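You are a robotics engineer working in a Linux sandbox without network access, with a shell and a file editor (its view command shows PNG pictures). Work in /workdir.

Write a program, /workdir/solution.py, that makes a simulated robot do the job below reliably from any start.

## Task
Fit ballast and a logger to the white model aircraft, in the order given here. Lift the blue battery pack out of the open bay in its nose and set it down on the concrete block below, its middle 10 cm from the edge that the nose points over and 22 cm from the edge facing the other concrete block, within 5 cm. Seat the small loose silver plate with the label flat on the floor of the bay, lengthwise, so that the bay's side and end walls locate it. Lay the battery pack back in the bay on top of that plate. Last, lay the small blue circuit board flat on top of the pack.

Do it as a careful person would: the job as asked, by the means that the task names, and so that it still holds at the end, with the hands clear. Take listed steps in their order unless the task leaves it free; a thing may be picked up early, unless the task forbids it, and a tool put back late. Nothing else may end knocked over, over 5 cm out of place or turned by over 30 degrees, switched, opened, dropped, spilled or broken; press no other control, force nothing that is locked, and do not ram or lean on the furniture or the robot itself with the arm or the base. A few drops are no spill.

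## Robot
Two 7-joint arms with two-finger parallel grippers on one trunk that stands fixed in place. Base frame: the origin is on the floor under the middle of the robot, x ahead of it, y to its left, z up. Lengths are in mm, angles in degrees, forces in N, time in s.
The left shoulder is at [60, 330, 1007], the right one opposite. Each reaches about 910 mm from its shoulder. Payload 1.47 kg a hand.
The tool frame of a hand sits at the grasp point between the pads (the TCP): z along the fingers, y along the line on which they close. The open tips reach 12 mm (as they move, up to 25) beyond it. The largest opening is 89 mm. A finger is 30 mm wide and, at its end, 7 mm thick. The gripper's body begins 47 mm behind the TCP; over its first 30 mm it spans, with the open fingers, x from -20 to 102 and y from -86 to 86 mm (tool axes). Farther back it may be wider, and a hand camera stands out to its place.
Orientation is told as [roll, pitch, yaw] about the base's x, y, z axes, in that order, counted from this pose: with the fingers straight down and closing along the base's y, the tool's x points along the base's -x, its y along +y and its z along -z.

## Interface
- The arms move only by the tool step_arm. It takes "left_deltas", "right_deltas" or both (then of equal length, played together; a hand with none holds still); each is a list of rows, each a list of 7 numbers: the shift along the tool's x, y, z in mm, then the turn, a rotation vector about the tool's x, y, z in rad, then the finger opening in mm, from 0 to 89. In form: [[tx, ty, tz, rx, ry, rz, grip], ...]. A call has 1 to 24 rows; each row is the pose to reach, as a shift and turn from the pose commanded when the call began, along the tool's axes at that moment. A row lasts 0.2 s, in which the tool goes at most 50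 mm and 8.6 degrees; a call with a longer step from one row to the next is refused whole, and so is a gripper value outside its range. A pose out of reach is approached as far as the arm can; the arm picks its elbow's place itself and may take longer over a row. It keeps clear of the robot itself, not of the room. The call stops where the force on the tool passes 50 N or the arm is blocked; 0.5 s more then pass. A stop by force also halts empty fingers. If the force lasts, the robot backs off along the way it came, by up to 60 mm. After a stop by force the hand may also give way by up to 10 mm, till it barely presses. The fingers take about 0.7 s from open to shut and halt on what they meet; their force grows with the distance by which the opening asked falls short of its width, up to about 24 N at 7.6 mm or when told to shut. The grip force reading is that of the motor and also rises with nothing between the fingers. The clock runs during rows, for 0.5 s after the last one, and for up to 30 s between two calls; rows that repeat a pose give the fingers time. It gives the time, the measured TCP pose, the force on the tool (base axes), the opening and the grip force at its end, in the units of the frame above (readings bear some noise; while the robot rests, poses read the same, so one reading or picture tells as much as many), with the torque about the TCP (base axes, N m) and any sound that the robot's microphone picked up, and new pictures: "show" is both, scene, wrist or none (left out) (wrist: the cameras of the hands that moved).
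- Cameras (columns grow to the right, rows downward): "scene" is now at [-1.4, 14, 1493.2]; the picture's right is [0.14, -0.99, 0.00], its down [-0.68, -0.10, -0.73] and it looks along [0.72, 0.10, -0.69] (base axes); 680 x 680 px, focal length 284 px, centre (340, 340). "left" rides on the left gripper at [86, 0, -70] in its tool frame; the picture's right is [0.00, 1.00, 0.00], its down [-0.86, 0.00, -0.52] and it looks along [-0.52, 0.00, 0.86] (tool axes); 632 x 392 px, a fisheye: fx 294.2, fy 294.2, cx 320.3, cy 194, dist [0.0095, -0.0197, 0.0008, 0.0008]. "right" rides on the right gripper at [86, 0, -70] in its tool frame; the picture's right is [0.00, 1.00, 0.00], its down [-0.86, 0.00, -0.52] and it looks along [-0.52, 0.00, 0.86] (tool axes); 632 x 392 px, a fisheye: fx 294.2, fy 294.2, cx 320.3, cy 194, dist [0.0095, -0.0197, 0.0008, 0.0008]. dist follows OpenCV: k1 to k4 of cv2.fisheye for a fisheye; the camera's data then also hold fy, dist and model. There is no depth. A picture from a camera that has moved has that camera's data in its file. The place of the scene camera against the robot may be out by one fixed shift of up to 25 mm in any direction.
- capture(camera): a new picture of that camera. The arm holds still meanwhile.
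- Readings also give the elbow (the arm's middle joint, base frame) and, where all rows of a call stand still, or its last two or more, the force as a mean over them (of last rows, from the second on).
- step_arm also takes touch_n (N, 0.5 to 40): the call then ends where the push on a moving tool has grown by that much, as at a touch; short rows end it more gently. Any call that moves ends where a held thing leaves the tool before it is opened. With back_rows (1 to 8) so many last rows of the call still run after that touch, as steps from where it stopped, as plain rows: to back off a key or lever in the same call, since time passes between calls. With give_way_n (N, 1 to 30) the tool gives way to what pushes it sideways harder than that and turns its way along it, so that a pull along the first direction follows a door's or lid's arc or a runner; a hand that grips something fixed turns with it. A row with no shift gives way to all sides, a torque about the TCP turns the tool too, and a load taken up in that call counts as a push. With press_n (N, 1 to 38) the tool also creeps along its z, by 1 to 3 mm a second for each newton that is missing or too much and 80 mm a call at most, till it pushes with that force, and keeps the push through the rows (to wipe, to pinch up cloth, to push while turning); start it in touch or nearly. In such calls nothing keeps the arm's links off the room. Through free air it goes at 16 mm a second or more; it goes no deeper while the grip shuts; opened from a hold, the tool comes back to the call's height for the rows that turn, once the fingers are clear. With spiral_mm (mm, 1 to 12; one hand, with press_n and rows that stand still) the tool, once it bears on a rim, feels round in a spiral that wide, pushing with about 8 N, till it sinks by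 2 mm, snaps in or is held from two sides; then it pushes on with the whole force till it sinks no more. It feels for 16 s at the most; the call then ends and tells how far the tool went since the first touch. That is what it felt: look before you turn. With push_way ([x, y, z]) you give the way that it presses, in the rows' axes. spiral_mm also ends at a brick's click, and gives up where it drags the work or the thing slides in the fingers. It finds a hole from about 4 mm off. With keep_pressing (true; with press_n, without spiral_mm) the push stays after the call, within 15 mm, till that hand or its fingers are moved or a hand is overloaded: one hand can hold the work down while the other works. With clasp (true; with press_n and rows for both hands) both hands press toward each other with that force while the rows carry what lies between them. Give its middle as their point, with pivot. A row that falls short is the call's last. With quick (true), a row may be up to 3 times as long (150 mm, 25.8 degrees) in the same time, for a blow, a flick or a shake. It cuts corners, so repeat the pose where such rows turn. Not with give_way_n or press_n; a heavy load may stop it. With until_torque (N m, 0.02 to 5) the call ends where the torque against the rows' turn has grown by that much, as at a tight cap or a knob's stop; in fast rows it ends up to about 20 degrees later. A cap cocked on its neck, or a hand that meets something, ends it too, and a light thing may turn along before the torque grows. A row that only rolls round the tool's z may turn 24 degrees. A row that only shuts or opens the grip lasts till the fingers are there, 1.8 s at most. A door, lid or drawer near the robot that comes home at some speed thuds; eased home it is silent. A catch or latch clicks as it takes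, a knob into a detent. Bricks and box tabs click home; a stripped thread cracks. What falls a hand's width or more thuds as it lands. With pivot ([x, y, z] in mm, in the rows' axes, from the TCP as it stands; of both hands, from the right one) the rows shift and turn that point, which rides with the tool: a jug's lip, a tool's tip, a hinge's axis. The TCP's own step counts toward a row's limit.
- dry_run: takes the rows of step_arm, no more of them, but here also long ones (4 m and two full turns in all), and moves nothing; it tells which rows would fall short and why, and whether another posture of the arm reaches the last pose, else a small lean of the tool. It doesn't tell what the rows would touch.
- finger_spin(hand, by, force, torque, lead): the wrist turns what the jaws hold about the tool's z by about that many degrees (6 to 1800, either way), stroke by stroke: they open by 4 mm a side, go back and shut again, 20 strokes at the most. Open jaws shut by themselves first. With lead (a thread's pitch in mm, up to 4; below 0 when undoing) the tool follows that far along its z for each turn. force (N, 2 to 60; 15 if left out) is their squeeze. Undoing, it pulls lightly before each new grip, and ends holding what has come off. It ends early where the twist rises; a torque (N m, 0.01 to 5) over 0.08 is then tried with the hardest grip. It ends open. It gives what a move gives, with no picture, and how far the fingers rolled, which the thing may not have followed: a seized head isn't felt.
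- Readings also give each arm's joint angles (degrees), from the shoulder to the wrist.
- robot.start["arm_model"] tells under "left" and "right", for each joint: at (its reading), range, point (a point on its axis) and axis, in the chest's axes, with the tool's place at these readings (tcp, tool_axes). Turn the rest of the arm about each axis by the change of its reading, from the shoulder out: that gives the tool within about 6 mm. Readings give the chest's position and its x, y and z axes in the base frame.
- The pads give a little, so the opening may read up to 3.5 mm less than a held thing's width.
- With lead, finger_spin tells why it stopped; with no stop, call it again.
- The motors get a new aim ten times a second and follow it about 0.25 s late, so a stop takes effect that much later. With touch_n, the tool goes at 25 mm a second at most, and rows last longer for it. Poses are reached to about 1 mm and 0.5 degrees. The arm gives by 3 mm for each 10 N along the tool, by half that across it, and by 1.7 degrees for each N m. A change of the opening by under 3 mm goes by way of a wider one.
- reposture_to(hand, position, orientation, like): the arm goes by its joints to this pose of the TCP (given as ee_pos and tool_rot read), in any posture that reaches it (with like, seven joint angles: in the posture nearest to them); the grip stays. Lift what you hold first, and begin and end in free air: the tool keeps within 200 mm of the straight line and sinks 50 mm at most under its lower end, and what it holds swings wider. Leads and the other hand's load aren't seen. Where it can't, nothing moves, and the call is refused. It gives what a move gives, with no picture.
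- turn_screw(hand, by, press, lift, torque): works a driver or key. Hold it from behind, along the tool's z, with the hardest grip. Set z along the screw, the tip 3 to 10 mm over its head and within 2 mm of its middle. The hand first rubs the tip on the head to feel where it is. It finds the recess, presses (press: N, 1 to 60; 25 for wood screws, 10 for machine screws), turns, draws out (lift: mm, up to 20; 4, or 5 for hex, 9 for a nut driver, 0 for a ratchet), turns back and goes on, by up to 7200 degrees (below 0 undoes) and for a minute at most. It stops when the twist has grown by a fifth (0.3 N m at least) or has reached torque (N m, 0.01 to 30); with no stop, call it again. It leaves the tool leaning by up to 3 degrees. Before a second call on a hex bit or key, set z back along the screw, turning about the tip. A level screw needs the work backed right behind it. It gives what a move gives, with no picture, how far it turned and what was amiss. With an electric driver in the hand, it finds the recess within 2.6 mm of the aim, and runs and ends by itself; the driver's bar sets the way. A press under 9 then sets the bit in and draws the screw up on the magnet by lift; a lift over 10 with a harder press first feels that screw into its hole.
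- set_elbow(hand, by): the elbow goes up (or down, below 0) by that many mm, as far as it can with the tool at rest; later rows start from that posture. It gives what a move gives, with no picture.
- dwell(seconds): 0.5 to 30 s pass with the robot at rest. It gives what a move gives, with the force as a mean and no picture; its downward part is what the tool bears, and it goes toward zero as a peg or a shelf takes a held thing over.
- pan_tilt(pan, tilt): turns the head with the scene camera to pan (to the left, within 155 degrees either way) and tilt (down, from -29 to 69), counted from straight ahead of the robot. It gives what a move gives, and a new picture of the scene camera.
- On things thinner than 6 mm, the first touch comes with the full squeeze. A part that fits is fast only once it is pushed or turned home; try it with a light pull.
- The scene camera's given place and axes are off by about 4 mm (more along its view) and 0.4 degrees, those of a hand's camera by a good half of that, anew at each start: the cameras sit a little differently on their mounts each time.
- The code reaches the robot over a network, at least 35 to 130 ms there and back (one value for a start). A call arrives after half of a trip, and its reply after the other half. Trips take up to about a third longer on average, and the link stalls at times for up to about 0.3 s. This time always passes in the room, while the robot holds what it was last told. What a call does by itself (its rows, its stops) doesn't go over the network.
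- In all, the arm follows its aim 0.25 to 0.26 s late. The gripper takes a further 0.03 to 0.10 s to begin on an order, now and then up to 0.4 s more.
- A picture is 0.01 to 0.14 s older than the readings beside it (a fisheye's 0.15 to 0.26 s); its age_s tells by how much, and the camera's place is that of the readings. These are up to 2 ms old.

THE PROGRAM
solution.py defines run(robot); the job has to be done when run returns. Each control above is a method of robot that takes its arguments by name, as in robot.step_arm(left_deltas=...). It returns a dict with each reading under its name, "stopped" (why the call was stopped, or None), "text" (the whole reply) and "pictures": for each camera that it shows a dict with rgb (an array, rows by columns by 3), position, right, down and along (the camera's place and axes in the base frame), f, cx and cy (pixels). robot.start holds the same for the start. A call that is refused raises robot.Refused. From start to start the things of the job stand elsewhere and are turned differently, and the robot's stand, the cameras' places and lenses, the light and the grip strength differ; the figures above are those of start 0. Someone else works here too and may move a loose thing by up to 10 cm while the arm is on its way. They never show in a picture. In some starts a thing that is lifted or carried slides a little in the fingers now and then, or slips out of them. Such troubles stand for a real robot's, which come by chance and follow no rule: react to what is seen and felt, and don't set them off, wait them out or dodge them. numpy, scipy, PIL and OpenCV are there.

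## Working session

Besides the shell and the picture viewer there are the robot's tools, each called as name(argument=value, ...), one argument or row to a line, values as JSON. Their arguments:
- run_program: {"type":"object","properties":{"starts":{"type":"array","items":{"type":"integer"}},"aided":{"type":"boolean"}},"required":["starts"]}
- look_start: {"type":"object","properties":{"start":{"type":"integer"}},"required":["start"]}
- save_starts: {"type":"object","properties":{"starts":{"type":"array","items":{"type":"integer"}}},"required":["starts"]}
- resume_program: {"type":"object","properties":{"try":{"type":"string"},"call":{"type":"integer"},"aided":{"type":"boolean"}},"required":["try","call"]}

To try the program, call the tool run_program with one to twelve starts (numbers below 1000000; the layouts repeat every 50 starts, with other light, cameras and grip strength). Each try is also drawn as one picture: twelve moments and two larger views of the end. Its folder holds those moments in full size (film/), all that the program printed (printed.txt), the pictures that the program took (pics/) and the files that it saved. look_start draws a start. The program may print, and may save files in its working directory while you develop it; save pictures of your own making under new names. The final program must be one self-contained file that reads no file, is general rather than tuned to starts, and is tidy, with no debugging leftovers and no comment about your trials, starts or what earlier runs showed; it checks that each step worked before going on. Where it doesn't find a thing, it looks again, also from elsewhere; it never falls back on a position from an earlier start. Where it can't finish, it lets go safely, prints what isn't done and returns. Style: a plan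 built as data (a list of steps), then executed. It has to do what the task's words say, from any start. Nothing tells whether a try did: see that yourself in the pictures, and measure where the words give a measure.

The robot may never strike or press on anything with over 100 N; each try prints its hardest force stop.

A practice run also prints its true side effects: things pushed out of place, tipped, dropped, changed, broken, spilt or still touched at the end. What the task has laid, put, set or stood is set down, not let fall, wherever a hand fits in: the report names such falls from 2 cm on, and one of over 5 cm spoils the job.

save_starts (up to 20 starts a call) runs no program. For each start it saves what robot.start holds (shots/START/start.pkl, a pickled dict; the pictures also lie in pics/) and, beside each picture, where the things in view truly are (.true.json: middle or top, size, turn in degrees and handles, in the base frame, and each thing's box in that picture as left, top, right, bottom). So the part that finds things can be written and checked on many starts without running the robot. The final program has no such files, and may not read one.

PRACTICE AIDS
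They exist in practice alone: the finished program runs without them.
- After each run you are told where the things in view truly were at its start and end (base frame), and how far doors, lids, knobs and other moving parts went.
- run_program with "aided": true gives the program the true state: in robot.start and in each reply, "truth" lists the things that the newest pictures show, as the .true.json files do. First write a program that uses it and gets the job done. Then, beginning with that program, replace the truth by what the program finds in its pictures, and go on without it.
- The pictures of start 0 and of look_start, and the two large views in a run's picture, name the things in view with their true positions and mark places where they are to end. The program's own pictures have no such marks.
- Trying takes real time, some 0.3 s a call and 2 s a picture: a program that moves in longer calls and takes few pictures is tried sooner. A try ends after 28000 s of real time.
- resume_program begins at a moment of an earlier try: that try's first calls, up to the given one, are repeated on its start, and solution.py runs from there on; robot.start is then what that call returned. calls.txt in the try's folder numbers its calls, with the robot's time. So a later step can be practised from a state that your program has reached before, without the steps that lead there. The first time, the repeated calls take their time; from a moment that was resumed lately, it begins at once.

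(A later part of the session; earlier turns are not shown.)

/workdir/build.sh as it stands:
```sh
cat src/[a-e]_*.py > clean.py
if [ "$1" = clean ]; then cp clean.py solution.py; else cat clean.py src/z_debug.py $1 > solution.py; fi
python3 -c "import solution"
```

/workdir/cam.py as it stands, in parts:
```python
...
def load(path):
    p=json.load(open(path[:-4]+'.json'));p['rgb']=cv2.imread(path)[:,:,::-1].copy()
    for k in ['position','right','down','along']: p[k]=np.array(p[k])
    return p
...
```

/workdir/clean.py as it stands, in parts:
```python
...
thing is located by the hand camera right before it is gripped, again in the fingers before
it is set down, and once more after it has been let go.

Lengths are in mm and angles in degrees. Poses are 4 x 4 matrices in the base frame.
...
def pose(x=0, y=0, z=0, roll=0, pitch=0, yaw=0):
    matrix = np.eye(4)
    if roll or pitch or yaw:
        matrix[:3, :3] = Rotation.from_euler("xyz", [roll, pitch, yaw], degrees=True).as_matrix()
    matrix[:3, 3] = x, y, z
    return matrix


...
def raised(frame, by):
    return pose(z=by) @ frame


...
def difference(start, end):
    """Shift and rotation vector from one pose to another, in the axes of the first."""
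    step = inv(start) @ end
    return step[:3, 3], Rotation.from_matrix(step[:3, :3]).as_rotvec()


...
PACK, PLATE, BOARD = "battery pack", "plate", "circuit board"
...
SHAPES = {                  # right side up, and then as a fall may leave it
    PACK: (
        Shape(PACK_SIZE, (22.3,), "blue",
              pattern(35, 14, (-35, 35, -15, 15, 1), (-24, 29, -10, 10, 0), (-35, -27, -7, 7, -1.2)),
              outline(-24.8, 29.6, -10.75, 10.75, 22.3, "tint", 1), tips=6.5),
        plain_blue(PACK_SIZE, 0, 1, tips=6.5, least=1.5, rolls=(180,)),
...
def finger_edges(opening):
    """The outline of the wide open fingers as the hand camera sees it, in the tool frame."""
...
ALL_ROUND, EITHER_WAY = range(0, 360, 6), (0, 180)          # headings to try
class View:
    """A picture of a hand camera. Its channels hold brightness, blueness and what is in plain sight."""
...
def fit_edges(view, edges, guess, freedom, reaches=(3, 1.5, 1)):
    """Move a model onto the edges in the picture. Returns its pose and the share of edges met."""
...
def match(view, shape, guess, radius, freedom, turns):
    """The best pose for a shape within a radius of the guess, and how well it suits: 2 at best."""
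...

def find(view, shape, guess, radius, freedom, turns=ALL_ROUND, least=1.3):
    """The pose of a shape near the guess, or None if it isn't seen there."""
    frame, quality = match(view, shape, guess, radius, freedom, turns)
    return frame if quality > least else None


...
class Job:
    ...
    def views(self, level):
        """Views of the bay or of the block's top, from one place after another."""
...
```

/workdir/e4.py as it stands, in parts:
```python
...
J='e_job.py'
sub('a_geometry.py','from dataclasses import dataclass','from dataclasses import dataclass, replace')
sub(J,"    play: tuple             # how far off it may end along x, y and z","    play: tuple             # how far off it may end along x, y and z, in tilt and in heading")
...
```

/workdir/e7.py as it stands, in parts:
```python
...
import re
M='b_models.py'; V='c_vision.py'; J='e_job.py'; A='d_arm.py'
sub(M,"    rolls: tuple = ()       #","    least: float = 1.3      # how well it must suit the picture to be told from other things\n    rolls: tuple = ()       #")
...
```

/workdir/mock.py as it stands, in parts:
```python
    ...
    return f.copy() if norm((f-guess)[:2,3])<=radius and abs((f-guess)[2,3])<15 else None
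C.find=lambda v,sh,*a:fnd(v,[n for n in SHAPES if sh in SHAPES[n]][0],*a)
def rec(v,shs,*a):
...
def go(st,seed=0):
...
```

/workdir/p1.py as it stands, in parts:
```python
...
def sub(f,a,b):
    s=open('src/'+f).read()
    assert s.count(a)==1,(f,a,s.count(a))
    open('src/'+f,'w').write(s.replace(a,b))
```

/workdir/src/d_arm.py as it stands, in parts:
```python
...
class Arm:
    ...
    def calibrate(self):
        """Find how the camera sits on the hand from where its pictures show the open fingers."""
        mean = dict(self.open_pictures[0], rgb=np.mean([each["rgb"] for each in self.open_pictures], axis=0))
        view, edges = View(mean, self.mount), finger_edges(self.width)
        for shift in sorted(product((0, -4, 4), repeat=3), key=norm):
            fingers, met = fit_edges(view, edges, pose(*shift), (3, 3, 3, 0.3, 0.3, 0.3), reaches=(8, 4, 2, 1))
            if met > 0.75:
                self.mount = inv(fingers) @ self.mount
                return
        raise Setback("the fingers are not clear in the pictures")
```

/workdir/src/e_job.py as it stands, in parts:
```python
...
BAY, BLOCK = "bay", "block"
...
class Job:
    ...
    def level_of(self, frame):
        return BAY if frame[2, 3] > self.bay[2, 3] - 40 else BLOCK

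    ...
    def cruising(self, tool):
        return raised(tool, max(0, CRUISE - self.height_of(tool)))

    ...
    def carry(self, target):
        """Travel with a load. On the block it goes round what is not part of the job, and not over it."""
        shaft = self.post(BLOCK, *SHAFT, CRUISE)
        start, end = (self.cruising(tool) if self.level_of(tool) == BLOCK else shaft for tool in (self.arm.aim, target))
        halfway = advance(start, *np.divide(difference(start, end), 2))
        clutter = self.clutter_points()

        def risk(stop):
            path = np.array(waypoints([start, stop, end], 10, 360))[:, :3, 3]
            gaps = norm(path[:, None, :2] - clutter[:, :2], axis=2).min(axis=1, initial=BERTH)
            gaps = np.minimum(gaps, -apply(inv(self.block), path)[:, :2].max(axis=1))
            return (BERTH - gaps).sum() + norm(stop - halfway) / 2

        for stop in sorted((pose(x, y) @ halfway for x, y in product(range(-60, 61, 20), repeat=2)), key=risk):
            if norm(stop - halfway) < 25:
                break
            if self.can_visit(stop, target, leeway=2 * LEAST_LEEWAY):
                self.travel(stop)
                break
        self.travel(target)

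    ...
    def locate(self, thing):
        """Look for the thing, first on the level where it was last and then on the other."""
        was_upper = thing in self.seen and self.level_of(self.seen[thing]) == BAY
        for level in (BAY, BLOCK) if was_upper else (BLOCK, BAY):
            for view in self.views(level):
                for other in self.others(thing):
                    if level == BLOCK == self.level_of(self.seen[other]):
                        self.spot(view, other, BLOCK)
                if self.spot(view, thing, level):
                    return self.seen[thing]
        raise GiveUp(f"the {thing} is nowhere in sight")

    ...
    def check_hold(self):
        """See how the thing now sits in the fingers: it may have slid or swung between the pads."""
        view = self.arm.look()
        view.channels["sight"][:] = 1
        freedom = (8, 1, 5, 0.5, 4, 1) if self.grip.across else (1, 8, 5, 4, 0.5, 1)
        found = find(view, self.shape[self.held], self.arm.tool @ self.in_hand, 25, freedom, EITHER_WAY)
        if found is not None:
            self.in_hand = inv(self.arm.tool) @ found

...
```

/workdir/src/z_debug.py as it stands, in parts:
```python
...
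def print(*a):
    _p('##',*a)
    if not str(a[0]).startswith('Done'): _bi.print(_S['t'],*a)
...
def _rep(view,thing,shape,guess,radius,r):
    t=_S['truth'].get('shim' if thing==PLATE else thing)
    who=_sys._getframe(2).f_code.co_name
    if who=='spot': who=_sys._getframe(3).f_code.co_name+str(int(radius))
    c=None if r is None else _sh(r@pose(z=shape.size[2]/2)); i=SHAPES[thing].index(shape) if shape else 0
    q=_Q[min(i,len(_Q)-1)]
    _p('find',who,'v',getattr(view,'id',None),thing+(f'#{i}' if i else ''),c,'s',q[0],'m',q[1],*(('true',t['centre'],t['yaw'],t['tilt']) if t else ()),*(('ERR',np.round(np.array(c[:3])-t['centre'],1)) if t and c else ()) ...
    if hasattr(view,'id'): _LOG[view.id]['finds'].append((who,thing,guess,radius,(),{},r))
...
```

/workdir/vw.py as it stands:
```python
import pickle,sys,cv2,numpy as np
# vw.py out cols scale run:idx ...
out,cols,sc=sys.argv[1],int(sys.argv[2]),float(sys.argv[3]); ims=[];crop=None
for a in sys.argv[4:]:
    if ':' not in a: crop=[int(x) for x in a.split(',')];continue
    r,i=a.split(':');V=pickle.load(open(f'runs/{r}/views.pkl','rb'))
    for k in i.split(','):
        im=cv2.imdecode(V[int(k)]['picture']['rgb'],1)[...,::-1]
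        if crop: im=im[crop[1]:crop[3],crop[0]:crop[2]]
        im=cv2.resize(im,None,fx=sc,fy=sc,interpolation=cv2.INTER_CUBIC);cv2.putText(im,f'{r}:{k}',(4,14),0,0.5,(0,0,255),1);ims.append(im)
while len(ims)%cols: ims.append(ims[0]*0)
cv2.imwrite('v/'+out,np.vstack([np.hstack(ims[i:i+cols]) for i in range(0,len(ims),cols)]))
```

```bash
cd /workdir && grep calib runs/022_start130/log.txt runs/021_start78/log.txt; cat > m_.py <<'EOF'
import pickle,glob
from clean import *
for r in ('022_start122','022_start130','021_start78'):
  V=pickle.load(open(f'runs/{r}/views.pkl','rb'))
  ps=[dict(v['picture'],rgb=cv2.imdecode(v['picture']['rgb'],1)) for v in V[:2]]
  for m in (0,8):
    mount=inv(V[m]['tool'])@V[m]['camera']
    print(r,m,V[1]['width'],[round(fit_edges(View(p,mount),finger_edges(V[1]['width']),pose(),(3,3,3,.3,.3,.3),(8,4,2,1))[1],2) for p in ps+[dict(ps[0],rgb=np.mean([p['rgb'] for p in ps],axis=0))]])
EOF
python3 m_.py; python3 vw.py out.png 4 0.55 022_start130:0,1 022_start122:0,1
```

```text
runs/022_start130/log.txt:  10.4 calib [-2.6, -0.5, 2.1, 0.2, 0.3, 0.0] 1.0
runs/021_start78/log.txt:  10.4 calib [0.5, -1.3, 0.2, 0.1, 0.1, 0.3] 0.99
022_start122 0 88.7 [np.float64(0.81), np.float64(0.71), np.float64(0.21)]
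022_start122 8 88.7 [np.float64(0.81), np.float64(0.71), np.float64(0.87)]
022_start130 0 88.7 [np.float64(0.79), np.float64(0.51), np.float64(0.53)]
022_start130 8 88.7 [np.float64(0.79), np.float64(0.62), np.float64(0.74)]
021_start78 0 88.6 [np.float64(0.76), np.float64(0.71), np.float64(0.75)]
021_start78 8 88.6 [np.float64(0.76), np.float64(0.71), np.float64(0.75)]
```

View /workdir/v/out.png

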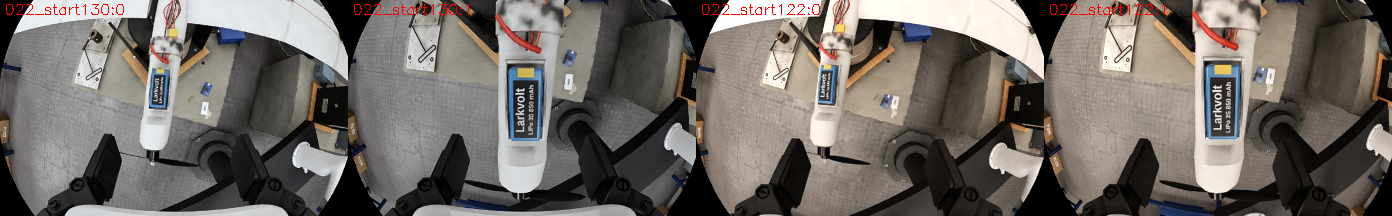

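```bash
cd /workdir && sed -i 's/if met > 0.75:/if met > 0.7:/' src/d_arm.py && sh build.sh && cat > m_.py <<'EOF'
import pickle,glob
from clean import *
rows=[]
for d in sorted(glob.glob('runs/02[0-2]_*')):
  V=pickle.load(open(d+'/views.pkl','rb'))
  for i,v in enumerate(V):
    for f in v['finds']:
      if f[0]=='check_hold' and f[1]==PLATE and 900<f[2][2,3]<1100:
        p=dict(v['picture']);p['rgb']=cv2.imdecode(p['rgb'],1);w=View(p,v['camera']);w.channels['sight'][:]=1
        fr,q=match(w,SHAPES[PLATE][0],f[2],25,(1,8,5,4,.5,1),EITHER_WAY)
        s,t=difference(f[2],fr); rows.append((round(q,2),d[5:],i,np.round(s,1).tolist(),np.round(np.degrees(t),1).tolist()))
rows.sort()
for r in rows[:8]: print(*r)
print(np.round(np.mean([r[3]+r[4] for r in rows[8:]],0),1),np.round(np.std([r[3]+r[4] for r in rows[8:]],0),1))
EOF
python3 m_.py; python3 vw.py out.png 4 1.3 190,170,450,392 020_start67:14 021_start100:13 021_start102:18 022_start124:14
```

```text
1.14 022_start124 14 [-3.6, -17.2, 3.6] [-5.0, -0.0, -0.7]
1.18 021_start102 18 [3.8, -18.0, 1.8] [-6.0, 0.3, -0.0]
1.19 021_start83 15 [-2.5, -14.6, 1.9] [-4.3, -0.5, 0.4]
1.26 020_start67 14 [5.5, -7.9, 0.1] [-0.2, -0.1, -0.3]
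1.26 021_start101 14 [4.0, -11.2, 1.3] [-1.6, -0.5, 0.8]
1.64 020_start71 22 [0.0, 2.6, -4.5] [-0.5, 0.1, -0.0]
1.64 021_start76 15 [0.0, 0.8, -3.7] [1.2, 0.2, 0.1]
1.65 020_start64 14 [0.1, 0.1, -2.1] [0.6, -0.2, 0.3]
[ 0.   0.5 -2.7 -0.   0.1  0. ] [0.1 1.1 1.3 0.4 0.5 0.2]
```

View /workdir/v/out.png

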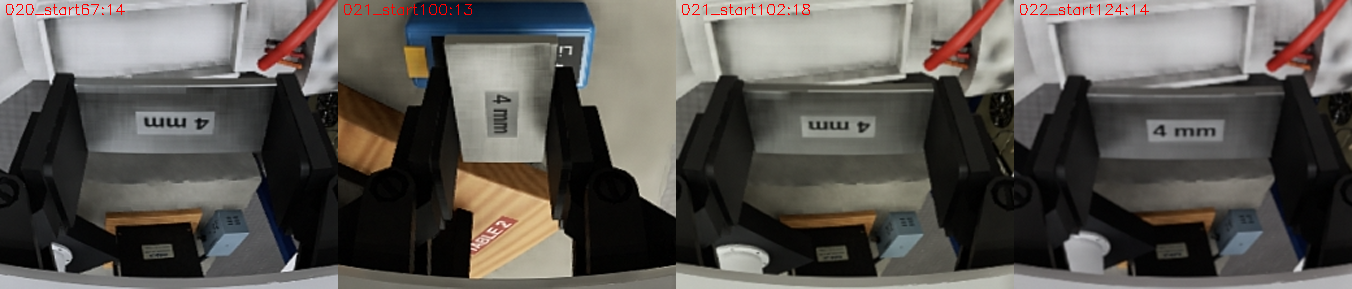

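```bash
cd /workdir && cat > m_.py <<'EOF'
import pickle,glob
from clean import *
for d,i in(('022_start124',14),('021_start102',18),('021_start83',15),('020_start67',14),('021_start101',14),('021_start100',13),('017_start58',None),('021_start76',None),('022_start112',None)):
  V=pickle.load(open('runs/'+d+'/views.pkl','rb'))
  for k,v in enumerate(V):
    for f in v['finds']:
      if f[0]=='check_hold' and (k==i or i is None and f[2][2,3]>900 and f[1]==(PLATE if '58' in d else BOARD)):
        p=dict(v['picture']);p['rgb']=cv2.imdecode(p['rgb'],1);w=View(p,v['camera']);w.channels['sight'][:]=1
        fre=(1,8,5,4,.5,1) if v['width']>50 else (8,1,5,.5,4,1)
        o=[]
        for dz,r in((0,5),(0,25),(-3,5),(-3,25)):
            fr,q=match(w,SHAPES[f[1]][0],f[2]@pose(z=dz),r,fre,EITHER_WAY); o.append((round(float(q),2),np.round(difference(f[2],fr)[0]).astype(int).tolist()))
        print(d,k,f[1][:5],*o)
EOF
python3 m_.py
```

```text
022_start124 14 plate (1.52, [0, 3, -7]) (1.14, [-4, -17, 4]) (1.64, [0, 3, -7]) (1.64, [0, 3, -7])
021_start102 18 plate (0.46, [3, -1, 0]) (1.18, [4, -18, 2]) (1.49, [0, 3, -10]) (1.16, [4, -17, 1])
021_start83 15 plate (1.58, [0, 2, -6]) (1.19, [-3, -15, 2]) (1.75, [0, 2, -6]) (1.75, [0, 2, -6])
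020_start67 14 plate (0.5, [0, -5, 0]) (1.26, [5, -8, 0]) (1.72, [0, 1, -8]) (1.72, [0, 1, -8])
021_start101 14 plate (0.49, [3, -1, 0]) (1.26, [4, -11, 1]) (1.59, [0, 2, -10]) (1.45, [-2, -3, -5])
021_start100 13 plate (1.27, [-2, 0, -2]) (1.27, [-2, 0, -2]) (1.28, [-2, 0, -2]) (1.28, [-2, 0, -2])
017_start58 18 plate (0.5, [2, 1, 0]) (1.33, [6, -8, 1]) (1.7, [0, 3, -9]) (1.43, [5, -6, -1])
017_start58 21 plate (1.71, [-1, 0, 6]) (1.71, [-1, 0, 6]) (1.4, [-6, 0, 5]) (1.49, [1, 0, 6])
021_start76 28 circu (0.38, [3, -2, 0]) (0.38, [3, -2, 0]) (0.37, [4, -2, -3]) (0.38, [5, -2, -3])
021_start76 30 circu (1.67, [0, 0, -3]) (1.67, [0, 0, -3]) (1.65, [0, 0, -3]) (1.65, [0, 0, -3])
022_start112 27 circu (0.51, [0, 0, 0]) (0.51, [0, 0, 0]) (0.5, [-2, 0, -3]) (0.5, [-2, 0, -3])
```

```bash
cd /workdir && cat > e1.py <<'EOF'
from p1 import sub
sub('c_vision.py','''turns=ALL_ROUND, least=1.3):
    """The pose of a shape near the guess, or None if it isn't seen there."""
    frame, quality = match(view, shape, guess, radius, freedom, turns)
''','''turns=ALL_ROUND, least=1.3, depths=(0,)):
    """The pose of a shape near the guess or at one of the depths under it, or None if it isn't seen there."""
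    frame, quality = max((match(view, shape, raised(guess, -depth), radius, freedom, turns) for depth in depths),
                         key=lambda result: result[1])
''')
sub('e_job.py','''        found = find(view, self.shape[self.held], self.arm.tool @ self.in_hand, 25, freedom, EITHER_WAY)
''','''        expected = self.arm.tool @ self.in_hand
        found = find(view, self.shape[self.held], expected, 25, freedom, EITHER_WAY, depths=(0, 4, 8))
''')
sub('z_debug.py','''    q=_Q[min(i,len(_Q)-1)]''','''    q=max(_Q,key=lambda q:q[0]+(q[1] or 0)) if who=='check_hold' else _Q[min(i,len(_Q)-1)]''')
s=open('mock.py').read().replace('C.find=lambda v,sh,*a:','C.find=lambda v,sh,*a,**k:');open('mock.py','w').write(s)
EOF
python3 e1.py; sh build.sh; cat > m_.py <<'EOF'
import pickle,glob,collections
from clean import *
R=collections.defaultdict(list)
for d in sorted(glob.glob('runs/02[0-2]_*')+glob.glob('runs/017_*')):
  V=pickle.load(open(d+'/views.pkl','rb'))
  for i,v in enumerate(V):
    for f in v['finds']:
      if f[0]=='check_hold' and f[2][2,3]<1090:
        p=dict(v['picture']);p['rgb']=cv2.imdecode(p['rgb'],1);w=View(p,v['camera']);w.channels['sight'][:]=1
        fre=(1,8,5,4,.5,1) if v['width']>50 else (8,1,5,.5,4,1)
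        fr,q=max((match(w,SHAPES[f[1]][0],raised(f[2],-z),25,fre,EITHER_WAY) for z in(0,4,8)),key=lambda r:r[1])
        s,t=difference(f[2],fr); R[f[1]].append((round(float(q),2),d[5:].replace('start',''),i,np.round(s).astype(int).tolist(),np.round(np.degrees(t)).astype(int).tolist()))
for k,rows in R.items():
    rows.sort(); print(k,np.round(np.mean([r[3]+r[4] for r in rows[3:]],0),1),np.round(np.std([r[3]+r[4] for r in rows[3:]],0),1))
    for r in rows[:3]+sorted(rows[3:],key=lambda r:-norm(r[3]))[:3]: print('  ',*r)
EOF
python3 m_.py
```

```text
battery pack [-0.2  0.  -0.7  0.   0.6  0. ] [1.  0.  2.1 0.  0.6 0. ]
   0.35 021_83 27 [0, 25, -4] [0, 0, 0]
   1.73 022_112 7 [5, 0, 1] [0, 1, 0]
   1.79 022_107 7 [0, 0, 0] [0, 1, 0]
   1.81 022_124 19 [3, 0, -8] [0, 2, 0]
   1.87 022_109 22 [-3, 0, -7] [0, -1, 0]
   1.87 022_127 19 [3, 0, -6] [0, 1, 0]
plate [ 0.   0.4 -2.6 -0.1 -0.3  0. ] [0.5 1.  2.1 0.4 0.7 0. ]
   1.44 021_100 13 [-1, 0, -2] [0, -5, 1]
   1.68 017_54 14 [0, 1, -2] [1, 0, 0]
   1.68 020_64 14 [0, 0, -2] [1, 0, 0]
   1.71 021_102 18 [0, 3, -10] [-1, 0, 0]
   1.78 021_101 14 [0, 2, -10] [1, -1, 0]
   1.9 017_58 18 [0, 3, -9] [-1, 0, 0]
circuit board [ 0.1 -0.  -2.5 -0.   0.7  0. ] [0.8 0.3 1.8 1.2 1.2 0.3]
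   0.51 022_112 27 [0, 0, 0] [0, 0, 0]
   1.41 020_65 23 [0, -1, -1] [2, 0, 0]
   1.49 020_62 23 [1, 0, -3] [0, 3, 0]
   1.59 021_100 31 [-1, 0, -8] [0, 4, 0]
   1.79 021_101 23 [-2, 0, -7] [0, 1, 0]
   1.49 022_127 23 [-1, 0, -7] [0, 2, 0]
```

```bash
cd /workdir && cat > m_.py <<'EOF'
import pickle,glob,collections,re
from clean import *
R=collections.defaultdict(list)
for d in sorted(glob.glob('runs/02[0-2]_*')+glob.glob('runs/017_*')):
  V=pickle.load(open(d+'/views.pkl','rb')); L=open(d+'/log.txt').read()
  for i,v in enumerate(V):
    for f in v['finds']:
      if f[0]=='check_hold' and 900<f[2][2,3]<1090 and f[1]!=PLATE:
        p=dict(v['picture']);p['rgb']=cv2.imdecode(p['rgb'],1);w=View(p,v['camera']);w.channels['sight'][:]=1
        fre=(1,8,5,4,.5,1) if v['width']>50 else (8,1,5,.5,4,1)
        fr=find(w,SHAPES[f[1]][0],f[2],25,fre,EITHER_WAY,depths=(0,4,8))
        if fr is None: continue
        old=f[2] if f[-1] is None else f[-1]
        seg=L.split(f'check_hold v {i} ')[1].split('find ')[0]; e=float(re.findall(r'err ([-\d.]+)',seg)[-1])
        R[f[1]].append((round(e+(fr-old)[2,3],1),e,round((fr-f[2])[2,3],1),d[5:]))
for k,r in R.items():
    r.sort(); print(k,np.round(np.std([x[:2] for x in r],0),2),*[' '.join(map(str,x))+';' for x in r[:3]+r[-3:]])
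EOF
python3 m_.py
```

```text
battery pack [0.6 0.6] -1.0 -1.0 -0.8 017_start39; -0.3 -0.3 0.6 020_start65; -0.3 -0.3 0.7 022_start116; 1.4 1.4 -0.5 020_start63; 1.8 1.8 0.8 022_start112; 2.2 2.2 -0.1 022_start112;
circuit board [0.79 0.79] -2.3 -2.2 -8.1 021_start100; -2.2 -2.2 -3.3 022_start132; -2.2 -2.2 -2.5 017_start53; 0.5 0.5 -3.5 022_start115; 0.7 0.7 -2.8 021_start76; 0.8 0.8 -0.9 017_start60;
```

```bash
cd /workdir && cat > e1.py <<'EOF'
from p1 import sub
sub('e_job.py','''        was_upper = thing in self.seen and self.level_of(self.seen[thing]) == BAY
        for level in (BAY, BLOCK) if was_upper else (BLOCK, BAY):
''','''        last = self.level_of(self.seen[thing])
        for level in sorted({BAY, BLOCK} & set(self.seen), key=lambda each: each != last):
''')
sub('a_geometry.py','''it is set down, and once more after it has been let go.
''','''it is set down, and once more after it has been let go. What slips from the fingers is found
and picked up again; if it has landed wrong side up, the right hand helps to turn it over.
''')
sub('e_job.py','''        start, end = (self.cruising(tool) if self.level_of(tool) == BLOCK else shaft for tool in (self.arm.aim, target))
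''','''        start, end = (self.cruising(tool) if self.level_of(tool) == BLOCK else shaft
                      for tool in (self.arm.aim, target))
''')
EOF
python3 e1.py; sh build.sh; python3 mock.py 1 "[12]"; awk 'length>115' clean.py | cut -c1-60
```

```text
ok   12 0 [699, 109] j4 35 cl 8 cpu 0.3 ba(0,10,0,3)>PARKIN pl(270,0,0,7)>ACROSS pl(270,0,0,7)>BAY_FL ba(0,10,0,7)>ON_PLA ci(0,10,-7,7)>ON_PAC
        self.seen = {name: raised(frame, error * (self.level
```

run_program(
  starts=[151,153,158,160,162,164,168,170,173,175,181,188],
)

```text
start 151: the program ran to its end; ended at 225 s after 120 calls; force stops 0; side effects: none; picture: runs/023_start151/film.png
truly, at the start (base frame, mm): battery pack middle [663.0, 145.0, 1005.0], turned -124.0 degrees; concrete block top top [608.0, 57.0, 550.0], turned -135.0 degrees; shim middle [537.0, 32.0, 552.0], turned -98.0 degrees; aircraft battery bay top [663.0, 145.0, 994.0], turned -124.0 degrees; circuit board middle [576.0, -44.0, 554.0], turned 2.0 degrees; right wing middle [634.0, -325.0, 979.0], turned to 0.0 degrees (shut -5.0, open 5.0); aircraft propeller middle [544.0, 233.0, 976.0], turned to -0.0 degrees (shut 0.0, open 360.0)
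truly, at the end (base frame, mm): battery pack middle [662.0, 145.0, 1009.0], turned -124.0 degrees; concrete block top top [608.0, 57.0, 550.0], turned -135.0 degrees; aircraft battery bay top [663.0, 145.0, 994.0], turned -124.0 degrees; circuit board middle [661.0, 144.0, 1025.0], turned -34.0 degrees; aircraft propeller middle [544.0, 233.0, 976.0], turned to -0.0 degrees (shut 0.0, open 360.0); right wing middle [634.0, -325.0, 979.0], turned to 0.0 degrees (shut -5.0, open 5.0); right aileron middle [525.0, -622.0, 966.0], turned to -0.1 degrees (shut -20.0, open 20.0)
truly, parts that move: right wing turns from -5 (shut) to 5 (open) degrees: 0 at the start, 0 to 0 on the way, 0 at the end; aircraft propeller turns from 0 (shut) to 360 (open) degrees: -0 at the start, -0 to -0 on the way, -0 at the end; right aileron turns from -20 (shut) to 20 (open) degrees: -0 at the start, -0.1 to -0 on the way, -0.1 at the end; model aircraft slides from -6 (shut) to 6 (open) mm: -0 at the start, -0.2 to -0 on the way, -0.1 at the end; blue cooling blower speed dial turns from 0 (shut) to 100 (open) degrees: 0 at the start, 0 to 0 on the way, 0 at the end
74.6 Setback: the fingers missed

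start 153: the program ran to its end; ended at 278 s after 144 calls; force stops 0; side effects: none; picture: runs/023_start153/film.png
truly, at the start (base frame, mm): battery pack middle [593.0, 74.0, 1005.0], turned -124.0 degrees; concrete block top top [537.0, -14.0, 550.0], turned -135.0 degrees; shim middle [464.0, -40.0, 552.0], turned -160.0 degrees; aircraft battery bay top [593.0, 74.0, 994.0], turned -124.0 degrees; circuit board middle [510.0, -119.0, 554.0], turned 81.0 degrees; aircraft propeller middle [474.0, 163.0, 976.0], turned to -0.0 degrees (shut 0.0, open 360.0)
truly, at the end (base frame, mm): battery pack middle [592.0, 75.0, 1009.0], turned -124.0 degrees; concrete block top top [537.0, -14.0, 550.0], turned -135.0 degrees; aircraft battery bay top [593.0, 74.0, 994.0], turned -124.0 degrees; circuit board middle [590.0, 76.0, 1025.0], turned 146.0 degrees; aircraft propeller middle [474.0, 163.0, 976.0], turned to -0.0 degrees (shut 0.0, open 360.0); right wing middle [563.0, -395.0, 979.0], turned to 0.0 degrees (shut -5.0, open 5.0)
truly, parts that move: aircraft propeller turns from 0 (shut) to 360 (open) degrees: -0 at the start, -0 to -0 on the way, -0 at the end; right wing turns from -5 (shut) to 5 (open) degrees: 0 at the start, 0 to 0 on the way, 0 at the end; model aircraft slides from -6 (shut) to 6 (open) mm: -0 at the start, -0.2 to -0 on the way, -0.1 at the end; blue cooling blower speed dial turns from 0 (shut) to 100 (open) degrees: 0 at the start, 0 to 0 on the way, 0 at the end
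114.1 Setback: the plate did not come to rest at the right height
152.9 Setback: the load slipped out of the fingers

start 158: the program ran to its end; ended at 208 s after 110 calls; force stops 0; side effects: none; picture: runs/023_start158/film.png
truly, at the start (base frame, mm): battery pack middle [628.0, 109.0, 1005.0], turned -124.0 degrees; concrete block top top [573.0, 21.0, 550.0], turned -135.0 degrees; shim middle [524.0, -6.0, 552.0], turned 161.0 degrees; aircraft battery bay top [628.0, 109.0, 994.0], turned -124.0 degrees; circuit board middle [576.0, -70.0, 554.0], turned 45.0 degrees; aircraft propeller middle [509.0, 198.0, 976.0], turned to -0.0 degrees (shut 0.0, open 360.0); right wing middle [599.0, -360.0, 979.0], turned to 0.0 degrees (shut -5.0, open 5.0)
truly, at the end (base frame, mm): battery pack middle [628.0, 109.0, 1009.0], turned -124.0 degrees; concrete block top top [573.0, 21.0, 550.0], turned -135.0 degrees; aircraft battery bay top [628.0, 109.0, 994.0], turned -124.0 degrees; circuit board middle [626.0, 110.0, 1025.0], turned -34.0 degrees; aircraft propeller middle [509.0, 198.0, 976.0], turned to -0.0 degrees (shut 0.0, open 360.0); right wing middle [599.0, -360.0, 979.0], turned to 0.0 degrees (shut -5.0, open 5.0); right aileron middle [490.0, -657.0, 966.0], turned to -0.1 degrees (shut -20.0, open 20.0)
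truly, parts that move: aircraft propeller turns from 0 (shut) to 360 (open) degrees: -0 at the start, -0 to -0 on the way, -0 at the end; right wing turns from -5 (shut) to 5 (open) degrees: 0 at the start, 0 to 0 on the way, 0 at the end; right aileron turns from -20 (shut) to 20 (open) degrees: -0 at the start, -0.1 to -0 on the way, -0.1 at the end; model aircraft slides from -6 (shut) to 6 (open) mm: -0 at the start, -0.2 to -0 on the way, -0.1 at the end; blue cooling blower speed dial turns from 0 (shut) to 100 (open) degrees: 0 at the start, 0 to 0 on the way, 0 at the end

start 160: the program ran to its end; ended at 348 s after 169 calls; force stops 0; side effects: none; picture: runs/023_start160/film.png
truly, at the start (base frame, mm): battery pack middle [663.0, 74.0, 1005.0], turned -124.0 degrees; concrete block top top [608.0, -14.0, 550.0], turned -135.0 degrees; shim middle [556.0, -102.0, 552.0], turned -41.0 degrees; aircraft battery bay top [663.0, 74.0, 994.0], turned -124.0 degrees; circuit board middle [642.0, -78.0, 554.0], turned 39.0 degrees; aircraft propeller middle [544.0, 163.0, 976.0], turned to -0.0 degrees (shut 0.0, open 360.0); right wing middle [634.0, -395.0, 979.0], turned to 0.0 degrees (shut -5.0, open 5.0)
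truly, at the end (base frame, mm): battery pack middle [664.0, 74.0, 1009.0], turned -125.0 degrees; concrete block top top [608.0, -14.0, 550.0], turned -135.0 degrees; aircraft battery bay top [663.0, 74.0, 994.0], turned -124.0 degrees; circuit board middle [661.0, 73.0, 1025.0], turned 145.0 degrees; aircraft propeller middle [544.0, 163.0, 976.0], turned to -0.0 degrees (shut 0.0, open 360.0); right wing middle [634.0, -395.0, 979.0], turned to 0.0 degrees (shut -5.0, open 5.0)
truly, parts that move: aircraft propeller turns from 0 (shut) to 360 (open) degrees: -0 at the start, -0 to -0 on the way, -0 at the end; right wing turns from -5 (shut) to 5 (open) degrees: 0 at the start, 0 to 0 on the way, 0 at the end; model aircraft slides from -6 (shut) to 6 (open) mm: -0 at the start, -0.2 to -0 on the way, -0.1 at the end; blue cooling blower speed dial turns from 0 (shut) to 100 (open) degrees: 0 at the start, 0 to 0 on the way, 0 at the end
79.4 Setback: the load slipped out of the fingers
97.9 Setback: the load slipped out of the fingers
276.0 Setback: the load slipped out of the fingers

start 162: the program ran to its end; ended at 203 s after 108 calls; force stops 0; side effects: none; picture: runs/023_start162/film.png
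truly, at the start (base frame, mm): battery pack middle [699.0, 109.0, 1005.0], turned -124.0 degrees; concrete block top top [643.0, 21.0, 550.0], turned -135.0 degrees; shim middle [577.0, -15.0, 552.0], turned -28.0 degrees; aircraft battery bay top [699.0, 109.0, 994.0], turned -124.0 degrees; circuit board middle [653.0, -42.0, 554.0], turned 93.0 degrees; aircraft propeller middle [580.0, 198.0, 976.0], turned to -0.0 degrees (shut 0.0, open 360.0); right wing middle [669.0, -360.0, 979.0], turned to 0.0 degrees (shut -5.0, open 5.0)
truly, at the end (base frame, mm): battery pack middle [698.0, 110.0, 1009.0], turned -124.0 degrees; concrete block top top [643.0, 21.0, 550.0], turned -135.0 degrees; aircraft battery bay top [699.0, 109.0, 994.0], turned -124.0 degrees; circuit board middle [697.0, 111.0, 1025.0], turned 146.0 degrees; aircraft propeller middle [580.0, 198.0, 976.0], turned to -0.0 degrees (shut 0.0, open 360.0); right wing middle [669.0, -360.0, 979.0], turned to 0.0 degrees (shut -5.0, open 5.0)
truly, parts that move: aircraft propeller turns from 0 (shut) to 360 (open) degrees: -0 at the start, -0 to -0 on the way, -0 at the end; right wing turns from -5 (shut) to 5 (open) degrees: 0 at the start, 0 to 0 on the way, 0 at the end; model aircraft slides from -6 (shut) to 6 (open) mm: -0 at the start, -0.2 to -0 on the way, -0.1 at the end; blue cooling blower speed dial turns from 0 (shut) to 100 (open) degrees: 0 at the start, 0 to 0 on the way, 0 at the end

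start 164: the program ran to its end; ended at 403 s after 200 calls; force stops 0; side effects: none; picture: runs/023_start164/film.png
truly, at the start (base frame, mm): battery pack middle [663.0, 74.0, 1005.0], turned -124.0 degrees; concrete block top top [608.0, -14.0, 550.0], turned -135.0 degrees; shim middle [504.0, -63.0, 552.0], turned -9.0 degrees; aircraft battery bay top [663.0, 74.0, 994.0], turned -124.0 degrees; circuit board middle [576.0, -132.0, 554.0], turned 18.0 degrees; aircraft propeller middle [544.0, 163.0, 976.0], turned to -0.0 degrees (shut 0.0, open 360.0)
truly, at the end (base frame, mm): battery pack middle [663.0, 74.0, 1009.0], turned -124.0 degrees; concrete block top top [608.0, -14.0, 550.0], turned -135.0 degrees; aircraft battery bay top [663.0, 74.0, 994.0], turned -124.0 degrees; circuit board middle [662.0, 72.0, 1025.0], turned -35.0 degrees; aircraft propeller middle [544.0, 163.0, 976.0], turned to -0.0 degrees (shut 0.0, open 360.0); right wing middle [634.0, -396.0, 979.0], turned to 0.0 degrees (shut -5.0, open 5.0)
truly, parts that move: aircraft propeller turns from 0 (shut) to 360 (open) degrees: -0 at the start, -0 to -0 on the way, -0 at the end; model aircraft slides from -6 (shut) to 6 (open) mm: -0 at the start, -0.2 to -0 on the way, -0.1 at the end; right wing turns from -5 (shut) to 5 (open) degrees: 0 at the start, 0 to 0 on the way, 0 at the end; blue cooling blower speed dial turns from 0 (shut) to 100 (open) degrees: 0 at the start, 0 to 0 on the way, 0 at the end
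81.3 Setback: the load slipped out of the fingers
103.7 Setback: the load slipped out of the fingers
126.1 Setback: the load slipped out of the fingers
146.3 Setback: the load slipped out of the fingers
220.8 Setback: the load slipped out of the fingers
270.1 Setback: the load slipped out of the fingers
321.7 Setback: there is no way to set the battery pack down

start 168: the program ran to its end; ended at 222 s after 115 calls; force stops 0; side effects: none; picture: runs/023_start168/film.png
truly, at the start (base frame, mm): battery pack middle [663.0, 145.0, 1005.0], turned -124.0 degrees; concrete block top top [608.0, 57.0, 550.0], turned -135.0 degrees; shim middle [503.0, 27.0, 552.0], turned -152.0 degrees; aircraft battery bay top [663.0, 145.0, 994.0], turned -124.0 degrees; circuit board middle [594.0, -17.0, 554.0], turned 55.0 degrees; aircraft propeller middle [544.0, 234.0, 976.0], turned to -0.0 degrees (shut 0.0, open 360.0)
truly, at the end (base frame, mm): battery pack middle [662.0, 144.0, 1009.0], turned -124.0 degrees; concrete block top top [608.0, 57.0, 550.0], turned -135.0 degrees; aircraft battery bay top [663.0, 145.0, 994.0], turned -124.0 degrees; circuit board middle [660.0, 144.0, 1025.0], turned -34.0 degrees; aircraft propeller middle [544.0, 234.0, 976.0], turned to -0.0 degrees (shut 0.0, open 360.0); right wing middle [634.0, -325.0, 979.0], turned to 0.0 degrees (shut -5.0, open 5.0); right aileron middle [525.0, -622.0, 966.0], turned to -0.1 degrees (shut -20.0, open 20.0)
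truly, parts that move: aircraft propeller turns from 0 (shut) to 360 (open) degrees: -0 at the start, -0 to -0 on the way, -0 at the end; right aileron turns from -20 (shut) to 20 (open) degrees: -0 at the start, -0.1 to -0 on the way, -0.1 at the end; model aircraft slides from -6 (shut) to 6 (open) mm: -0 at the start, -0.2 to -0 on the way, -0.1 at the end; right wing turns from -5 (shut) to 5 (open) degrees: 0 at the start, 0 to 0 on the way, 0 at the end; blue cooling blower speed dial turns from 0 (shut) to 100 (open) degrees: 0 at the start, 0 to 0 on the way, 0 at the end

start 170: the program ran to its end; ended at 202 s after 109 calls; force stops 0; side effects: none; picture: runs/023_start170/film.png
truly, at the start (base frame, mm): battery pack middle [663.0, 74.0, 1005.0], turned -124.0 degrees; concrete block top top [608.0, -14.0, 550.0], turned -135.0 degrees; shim middle [520.0, -8.0, 552.0], turned 25.0 degrees; aircraft battery bay top [663.0, 74.0, 994.0], turned -124.0 degrees; circuit board middle [568.0, -46.0, 554.0], turned 100.0 degrees; aircraft propeller middle [544.0, 163.0, 976.0], turned to -0.0 degrees (shut 0.0, open 360.0); right wing middle [634.0, -395.0, 979.0], turned to 0.0 degrees (shut -5.0, open 5.0)
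truly, at the end (base frame, mm): battery pack middle [662.0, 74.0, 1009.0], turned -124.0 degrees; concrete block top top [608.0, -14.0, 550.0], turned -135.0 degrees; aircraft battery bay top [663.0, 74.0, 994.0], turned -124.0 degrees; circuit board middle [660.0, 75.0, 1025.0], turned 145.0 degrees; aircraft propeller middle [544.0, 163.0, 976.0], turned to -0.0 degrees (shut 0.0, open 360.0); right wing middle [634.0, -395.0, 979.0], turned to 0.0 degrees (shut -5.0, open 5.0)
truly, parts that move: aircraft propeller turns from 0 (shut) to 360 (open) degrees: -0 at the start, -0 to -0 on the way, -0 at the end; right wing turns from -5 (shut) to 5 (open) degrees: 0 at the start, 0 to 0 on the way, 0 at the end; model aircraft slides from -6 (shut) to 6 (open) mm: -0 at the start, -0.2 to -0 on the way, -0.1 at the end; blue cooling blower speed dial turns from 0 (shut) to 100 (open) degrees: 0 at the start, 0 to 0 on the way, 0 at the end

start 173: the program ran to its end; ended at 213 s after 112 calls; force stops 0; side effects: none; picture: runs/023_start173/film.png
truly, at the start (base frame, mm): battery pack middle [593.0, 74.0, 1005.0], turned -124.0 degrees; concrete block top top [537.0, -14.0, 550.0], turned -135.0 degrees; shim middle [445.0, -71.0, 552.0], turned -124.0 degrees; aircraft battery bay top [593.0, 74.0, 994.0], turned -124.0 degrees; circuit board middle [514.0, -102.0, 554.0], turned -155.0 degrees; aircraft propeller middle [474.0, 163.0, 976.0], turned to -0.0 degrees (shut 0.0, open 360.0); right wing middle [563.0, -395.0, 979.0], turned to 0.0 degrees (shut -5.0, open 5.0)
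truly, at the end (base frame, mm): battery pack middle [591.0, 74.0, 1009.0], turned -124.0 degrees; concrete block top top [537.0, -14.0, 550.0], turned -135.0 degrees; aircraft battery bay top [593.0, 74.0, 994.0], turned -124.0 degrees; circuit board middle [591.0, 75.0, 1025.0], turned 146.0 degrees; aircraft propeller middle [474.0, 163.0, 976.0], turned to -0.0 degrees (shut 0.0, open 360.0); right wing middle [563.0, -395.0, 979.0], turned to 0.0 degrees (shut -5.0, open 5.0)
truly, parts that move: aircraft propeller turns from 0 (shut) to 360 (open) degrees: -0 at the start, -0 to -0 on the way, -0 at the end; right wing turns from -5 (shut) to 5 (open) degrees: 0 at the start, 0 to 0 on the way, 0 at the end; model aircraft slides from -6 (shut) to 6 (open) mm: -0 at the start, -0.2 to -0 on the way, -0.1 at the end; blue cooling blower speed dial turns from 0 (shut) to 100 (open) degrees: 0 at the start, 0 to 0 on the way, 0 at the end

start 175: the program ran to its end; ended at 210 s after 110 calls; force stops 0; side effects: none; picture: runs/023_start175/film.png
truly, at the start (base frame, mm): battery pack middle [663.0, 74.0, 1005.0], turned -124.0 degrees; concrete block top top [608.0, -14.0, 550.0], turned -135.0 degrees; shim middle [561.0, -114.0, 552.0], turned -64.0 degrees; aircraft battery bay top [663.0, 74.0, 994.0], turned -124.0 degrees; circuit board middle [588.0, -51.0, 554.0], turned -28.0 degrees; aircraft propeller middle [544.0, 163.0, 976.0], turned to -0.0 degrees (shut 0.0, open 360.0)
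truly, at the end (base frame, mm): battery pack middle [662.0, 75.0, 1009.0], turned -124.0 degrees; concrete block top top [608.0, -14.0, 550.0], turned -135.0 degrees; aircraft battery bay top [663.0, 74.0, 994.0], turned -124.0 degrees; circuit board middle [662.0, 76.0, 1025.0], turned -34.0 degrees; aircraft propeller middle [544.0, 163.0, 976.0], turned to -0.0 degrees (shut 0.0, open 360.0); right wing middle [634.0, -396.0, 979.0], turned to 0.0 degrees (shut -5.0, open 5.0)
truly, parts that move: aircraft propeller turns from 0 (shut) to 360 (open) degrees: -0 at the start, -0 to -0 on the way, -0 at the end; model aircraft slides from -6 (shut) to 6 (open) mm: -0 at the start, -0.2 to -0 on the way, -0.1 at the end; right wing turns from -5 (shut) to 5 (open) degrees: 0 at the start, 0 to 0 on the way, 0 at the end; blue cooling blower speed dial turns from 0 (shut) to 100 (open) degrees: 0 at the start, 0 to 0 on the way, 0 at the end

start 181: the program ran to its end; ended at 281 s after 145 calls; force stops 0; side effects: none; picture: runs/023_start181/film.png
truly, at the start (base frame, mm): battery pack middle [628.0, 109.0, 1005.0], turned -124.0 degrees; concrete block top top [573.0, 21.0, 550.0], turned -135.0 degrees; shim middle [511.0, 21.0, 552.0], turned -64.0 degrees; aircraft battery bay top [628.0, 109.0, 994.0], turned -124.0 degrees; circuit board middle [600.0, -51.0, 554.0], turned -37.0 degrees; aircraft propeller middle [509.0, 198.0, 976.0], turned to -0.0 degrees (shut 0.0, open 360.0); right wing middle [599.0, -360.0, 979.0], turned to 0.0 degrees (shut -5.0, open 5.0)
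truly, at the end (base frame, mm): battery pack middle [627.0, 110.0, 1009.0], turned -125.0 degrees; concrete block top top [573.0, 21.0, 550.0], turned -135.0 degrees; aircraft battery bay top [628.0, 109.0, 994.0], turned -124.0 degrees; circuit board middle [626.0, 110.0, 1025.0], turned -34.0 degrees; aircraft propeller middle [509.0, 198.0, 976.0], turned to -0.0 degrees (shut 0.0, open 360.0); right wing middle [599.0, -360.0, 979.0], turned to 0.0 degrees (shut -5.0, open 5.0); right aileron middle [490.0, -657.0, 966.0], turned to -0.1 degrees (shut -20.0, open 20.0)
truly, parts that move: aircraft propeller turns from 0 (shut) to 360 (open) degrees: -0 at the start, -0 to -0 on the way, -0 at the end; right wing turns from -5 (shut) to 5 (open) degrees: 0 at the start, 0 to 0 on the way, 0 at the end; right aileron turns from -20 (shut) to 20 (open) degrees: -0 at the start, -0.1 to -0 on the way, -0.1 at the end; model aircraft slides from -6 (shut) to 6 (open) mm: -0 at the start, -0.2 to -0 on the way, -0.1 at the end; blue cooling blower speed dial turns from 0 (shut) to 100 (open) degrees: 0 at the start, 0 to 0 on the way, 0 at the end
79.9 Setback: the load slipped out of the fingers
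120.3 Setback: the plate did not come to rest at the right height

start 188: the program ran to its end; ended at 208 s after 110 calls; force stops 0; side effects: none; picture: runs/023_start188/film.png
truly, at the start (base frame, mm): battery pack middle [593.0, 145.0, 1005.0], turned -124.0 degrees; concrete block top top [537.0, 57.0, 550.0], turned -135.0 degrees; shim middle [423.0, 34.0, 552.0], turned 0.0 degrees; aircraft battery bay top [593.0, 145.0, 994.0], turned -124.0 degrees; circuit board middle [519.0, -15.0, 554.0], turned -38.0 degrees; aircraft propeller middle [474.0, 234.0, 976.0], turned to -0.0 degrees (shut 0.0, open 360.0)
truly, at the end (base frame, mm): battery pack middle [591.0, 146.0, 1009.0], turned -124.0 degrees; concrete block top top [537.0, 57.0, 550.0], turned -135.0 degrees; aircraft battery bay top [593.0, 145.0, 994.0], turned -124.0 degrees; circuit board middle [589.0, 148.0, 1025.0], turned -34.0 degrees; aircraft propeller middle [474.0, 234.0, 976.0], turned to -0.0 degrees (shut 0.0, open 360.0); right aileron middle [455.0, -622.0, 966.0], turned to -0.1 degrees (shut -20.0, open 20.0); right wing middle [563.0, -325.0, 979.0], turned to 0.0 degrees (shut -5.0, open 5.0)
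truly, parts that move: aircraft propeller turns from 0 (shut) to 360 (open) degrees: -0 at the start, -0 to -0 on the way, -0 at the end; right aileron turns from -20 (shut) to 20 (open) degrees: -0 at the start, -0.1 to -0 on the way, -0.1 at the end; right wing turns from -5 (shut) to 5 (open) degrees: 0 at the start, 0 to 0 on the way, 0 at the end; model aircraft slides from -6 (shut) to 6 (open) mm: -0 at the start, -0.2 to -0 on the way, -0.1 at the end; blue cooling blower speed dial turns from 0 (shut) to 100 (open) degrees: 0 at the start, 0 to 0 on the way, 0 at the end
```

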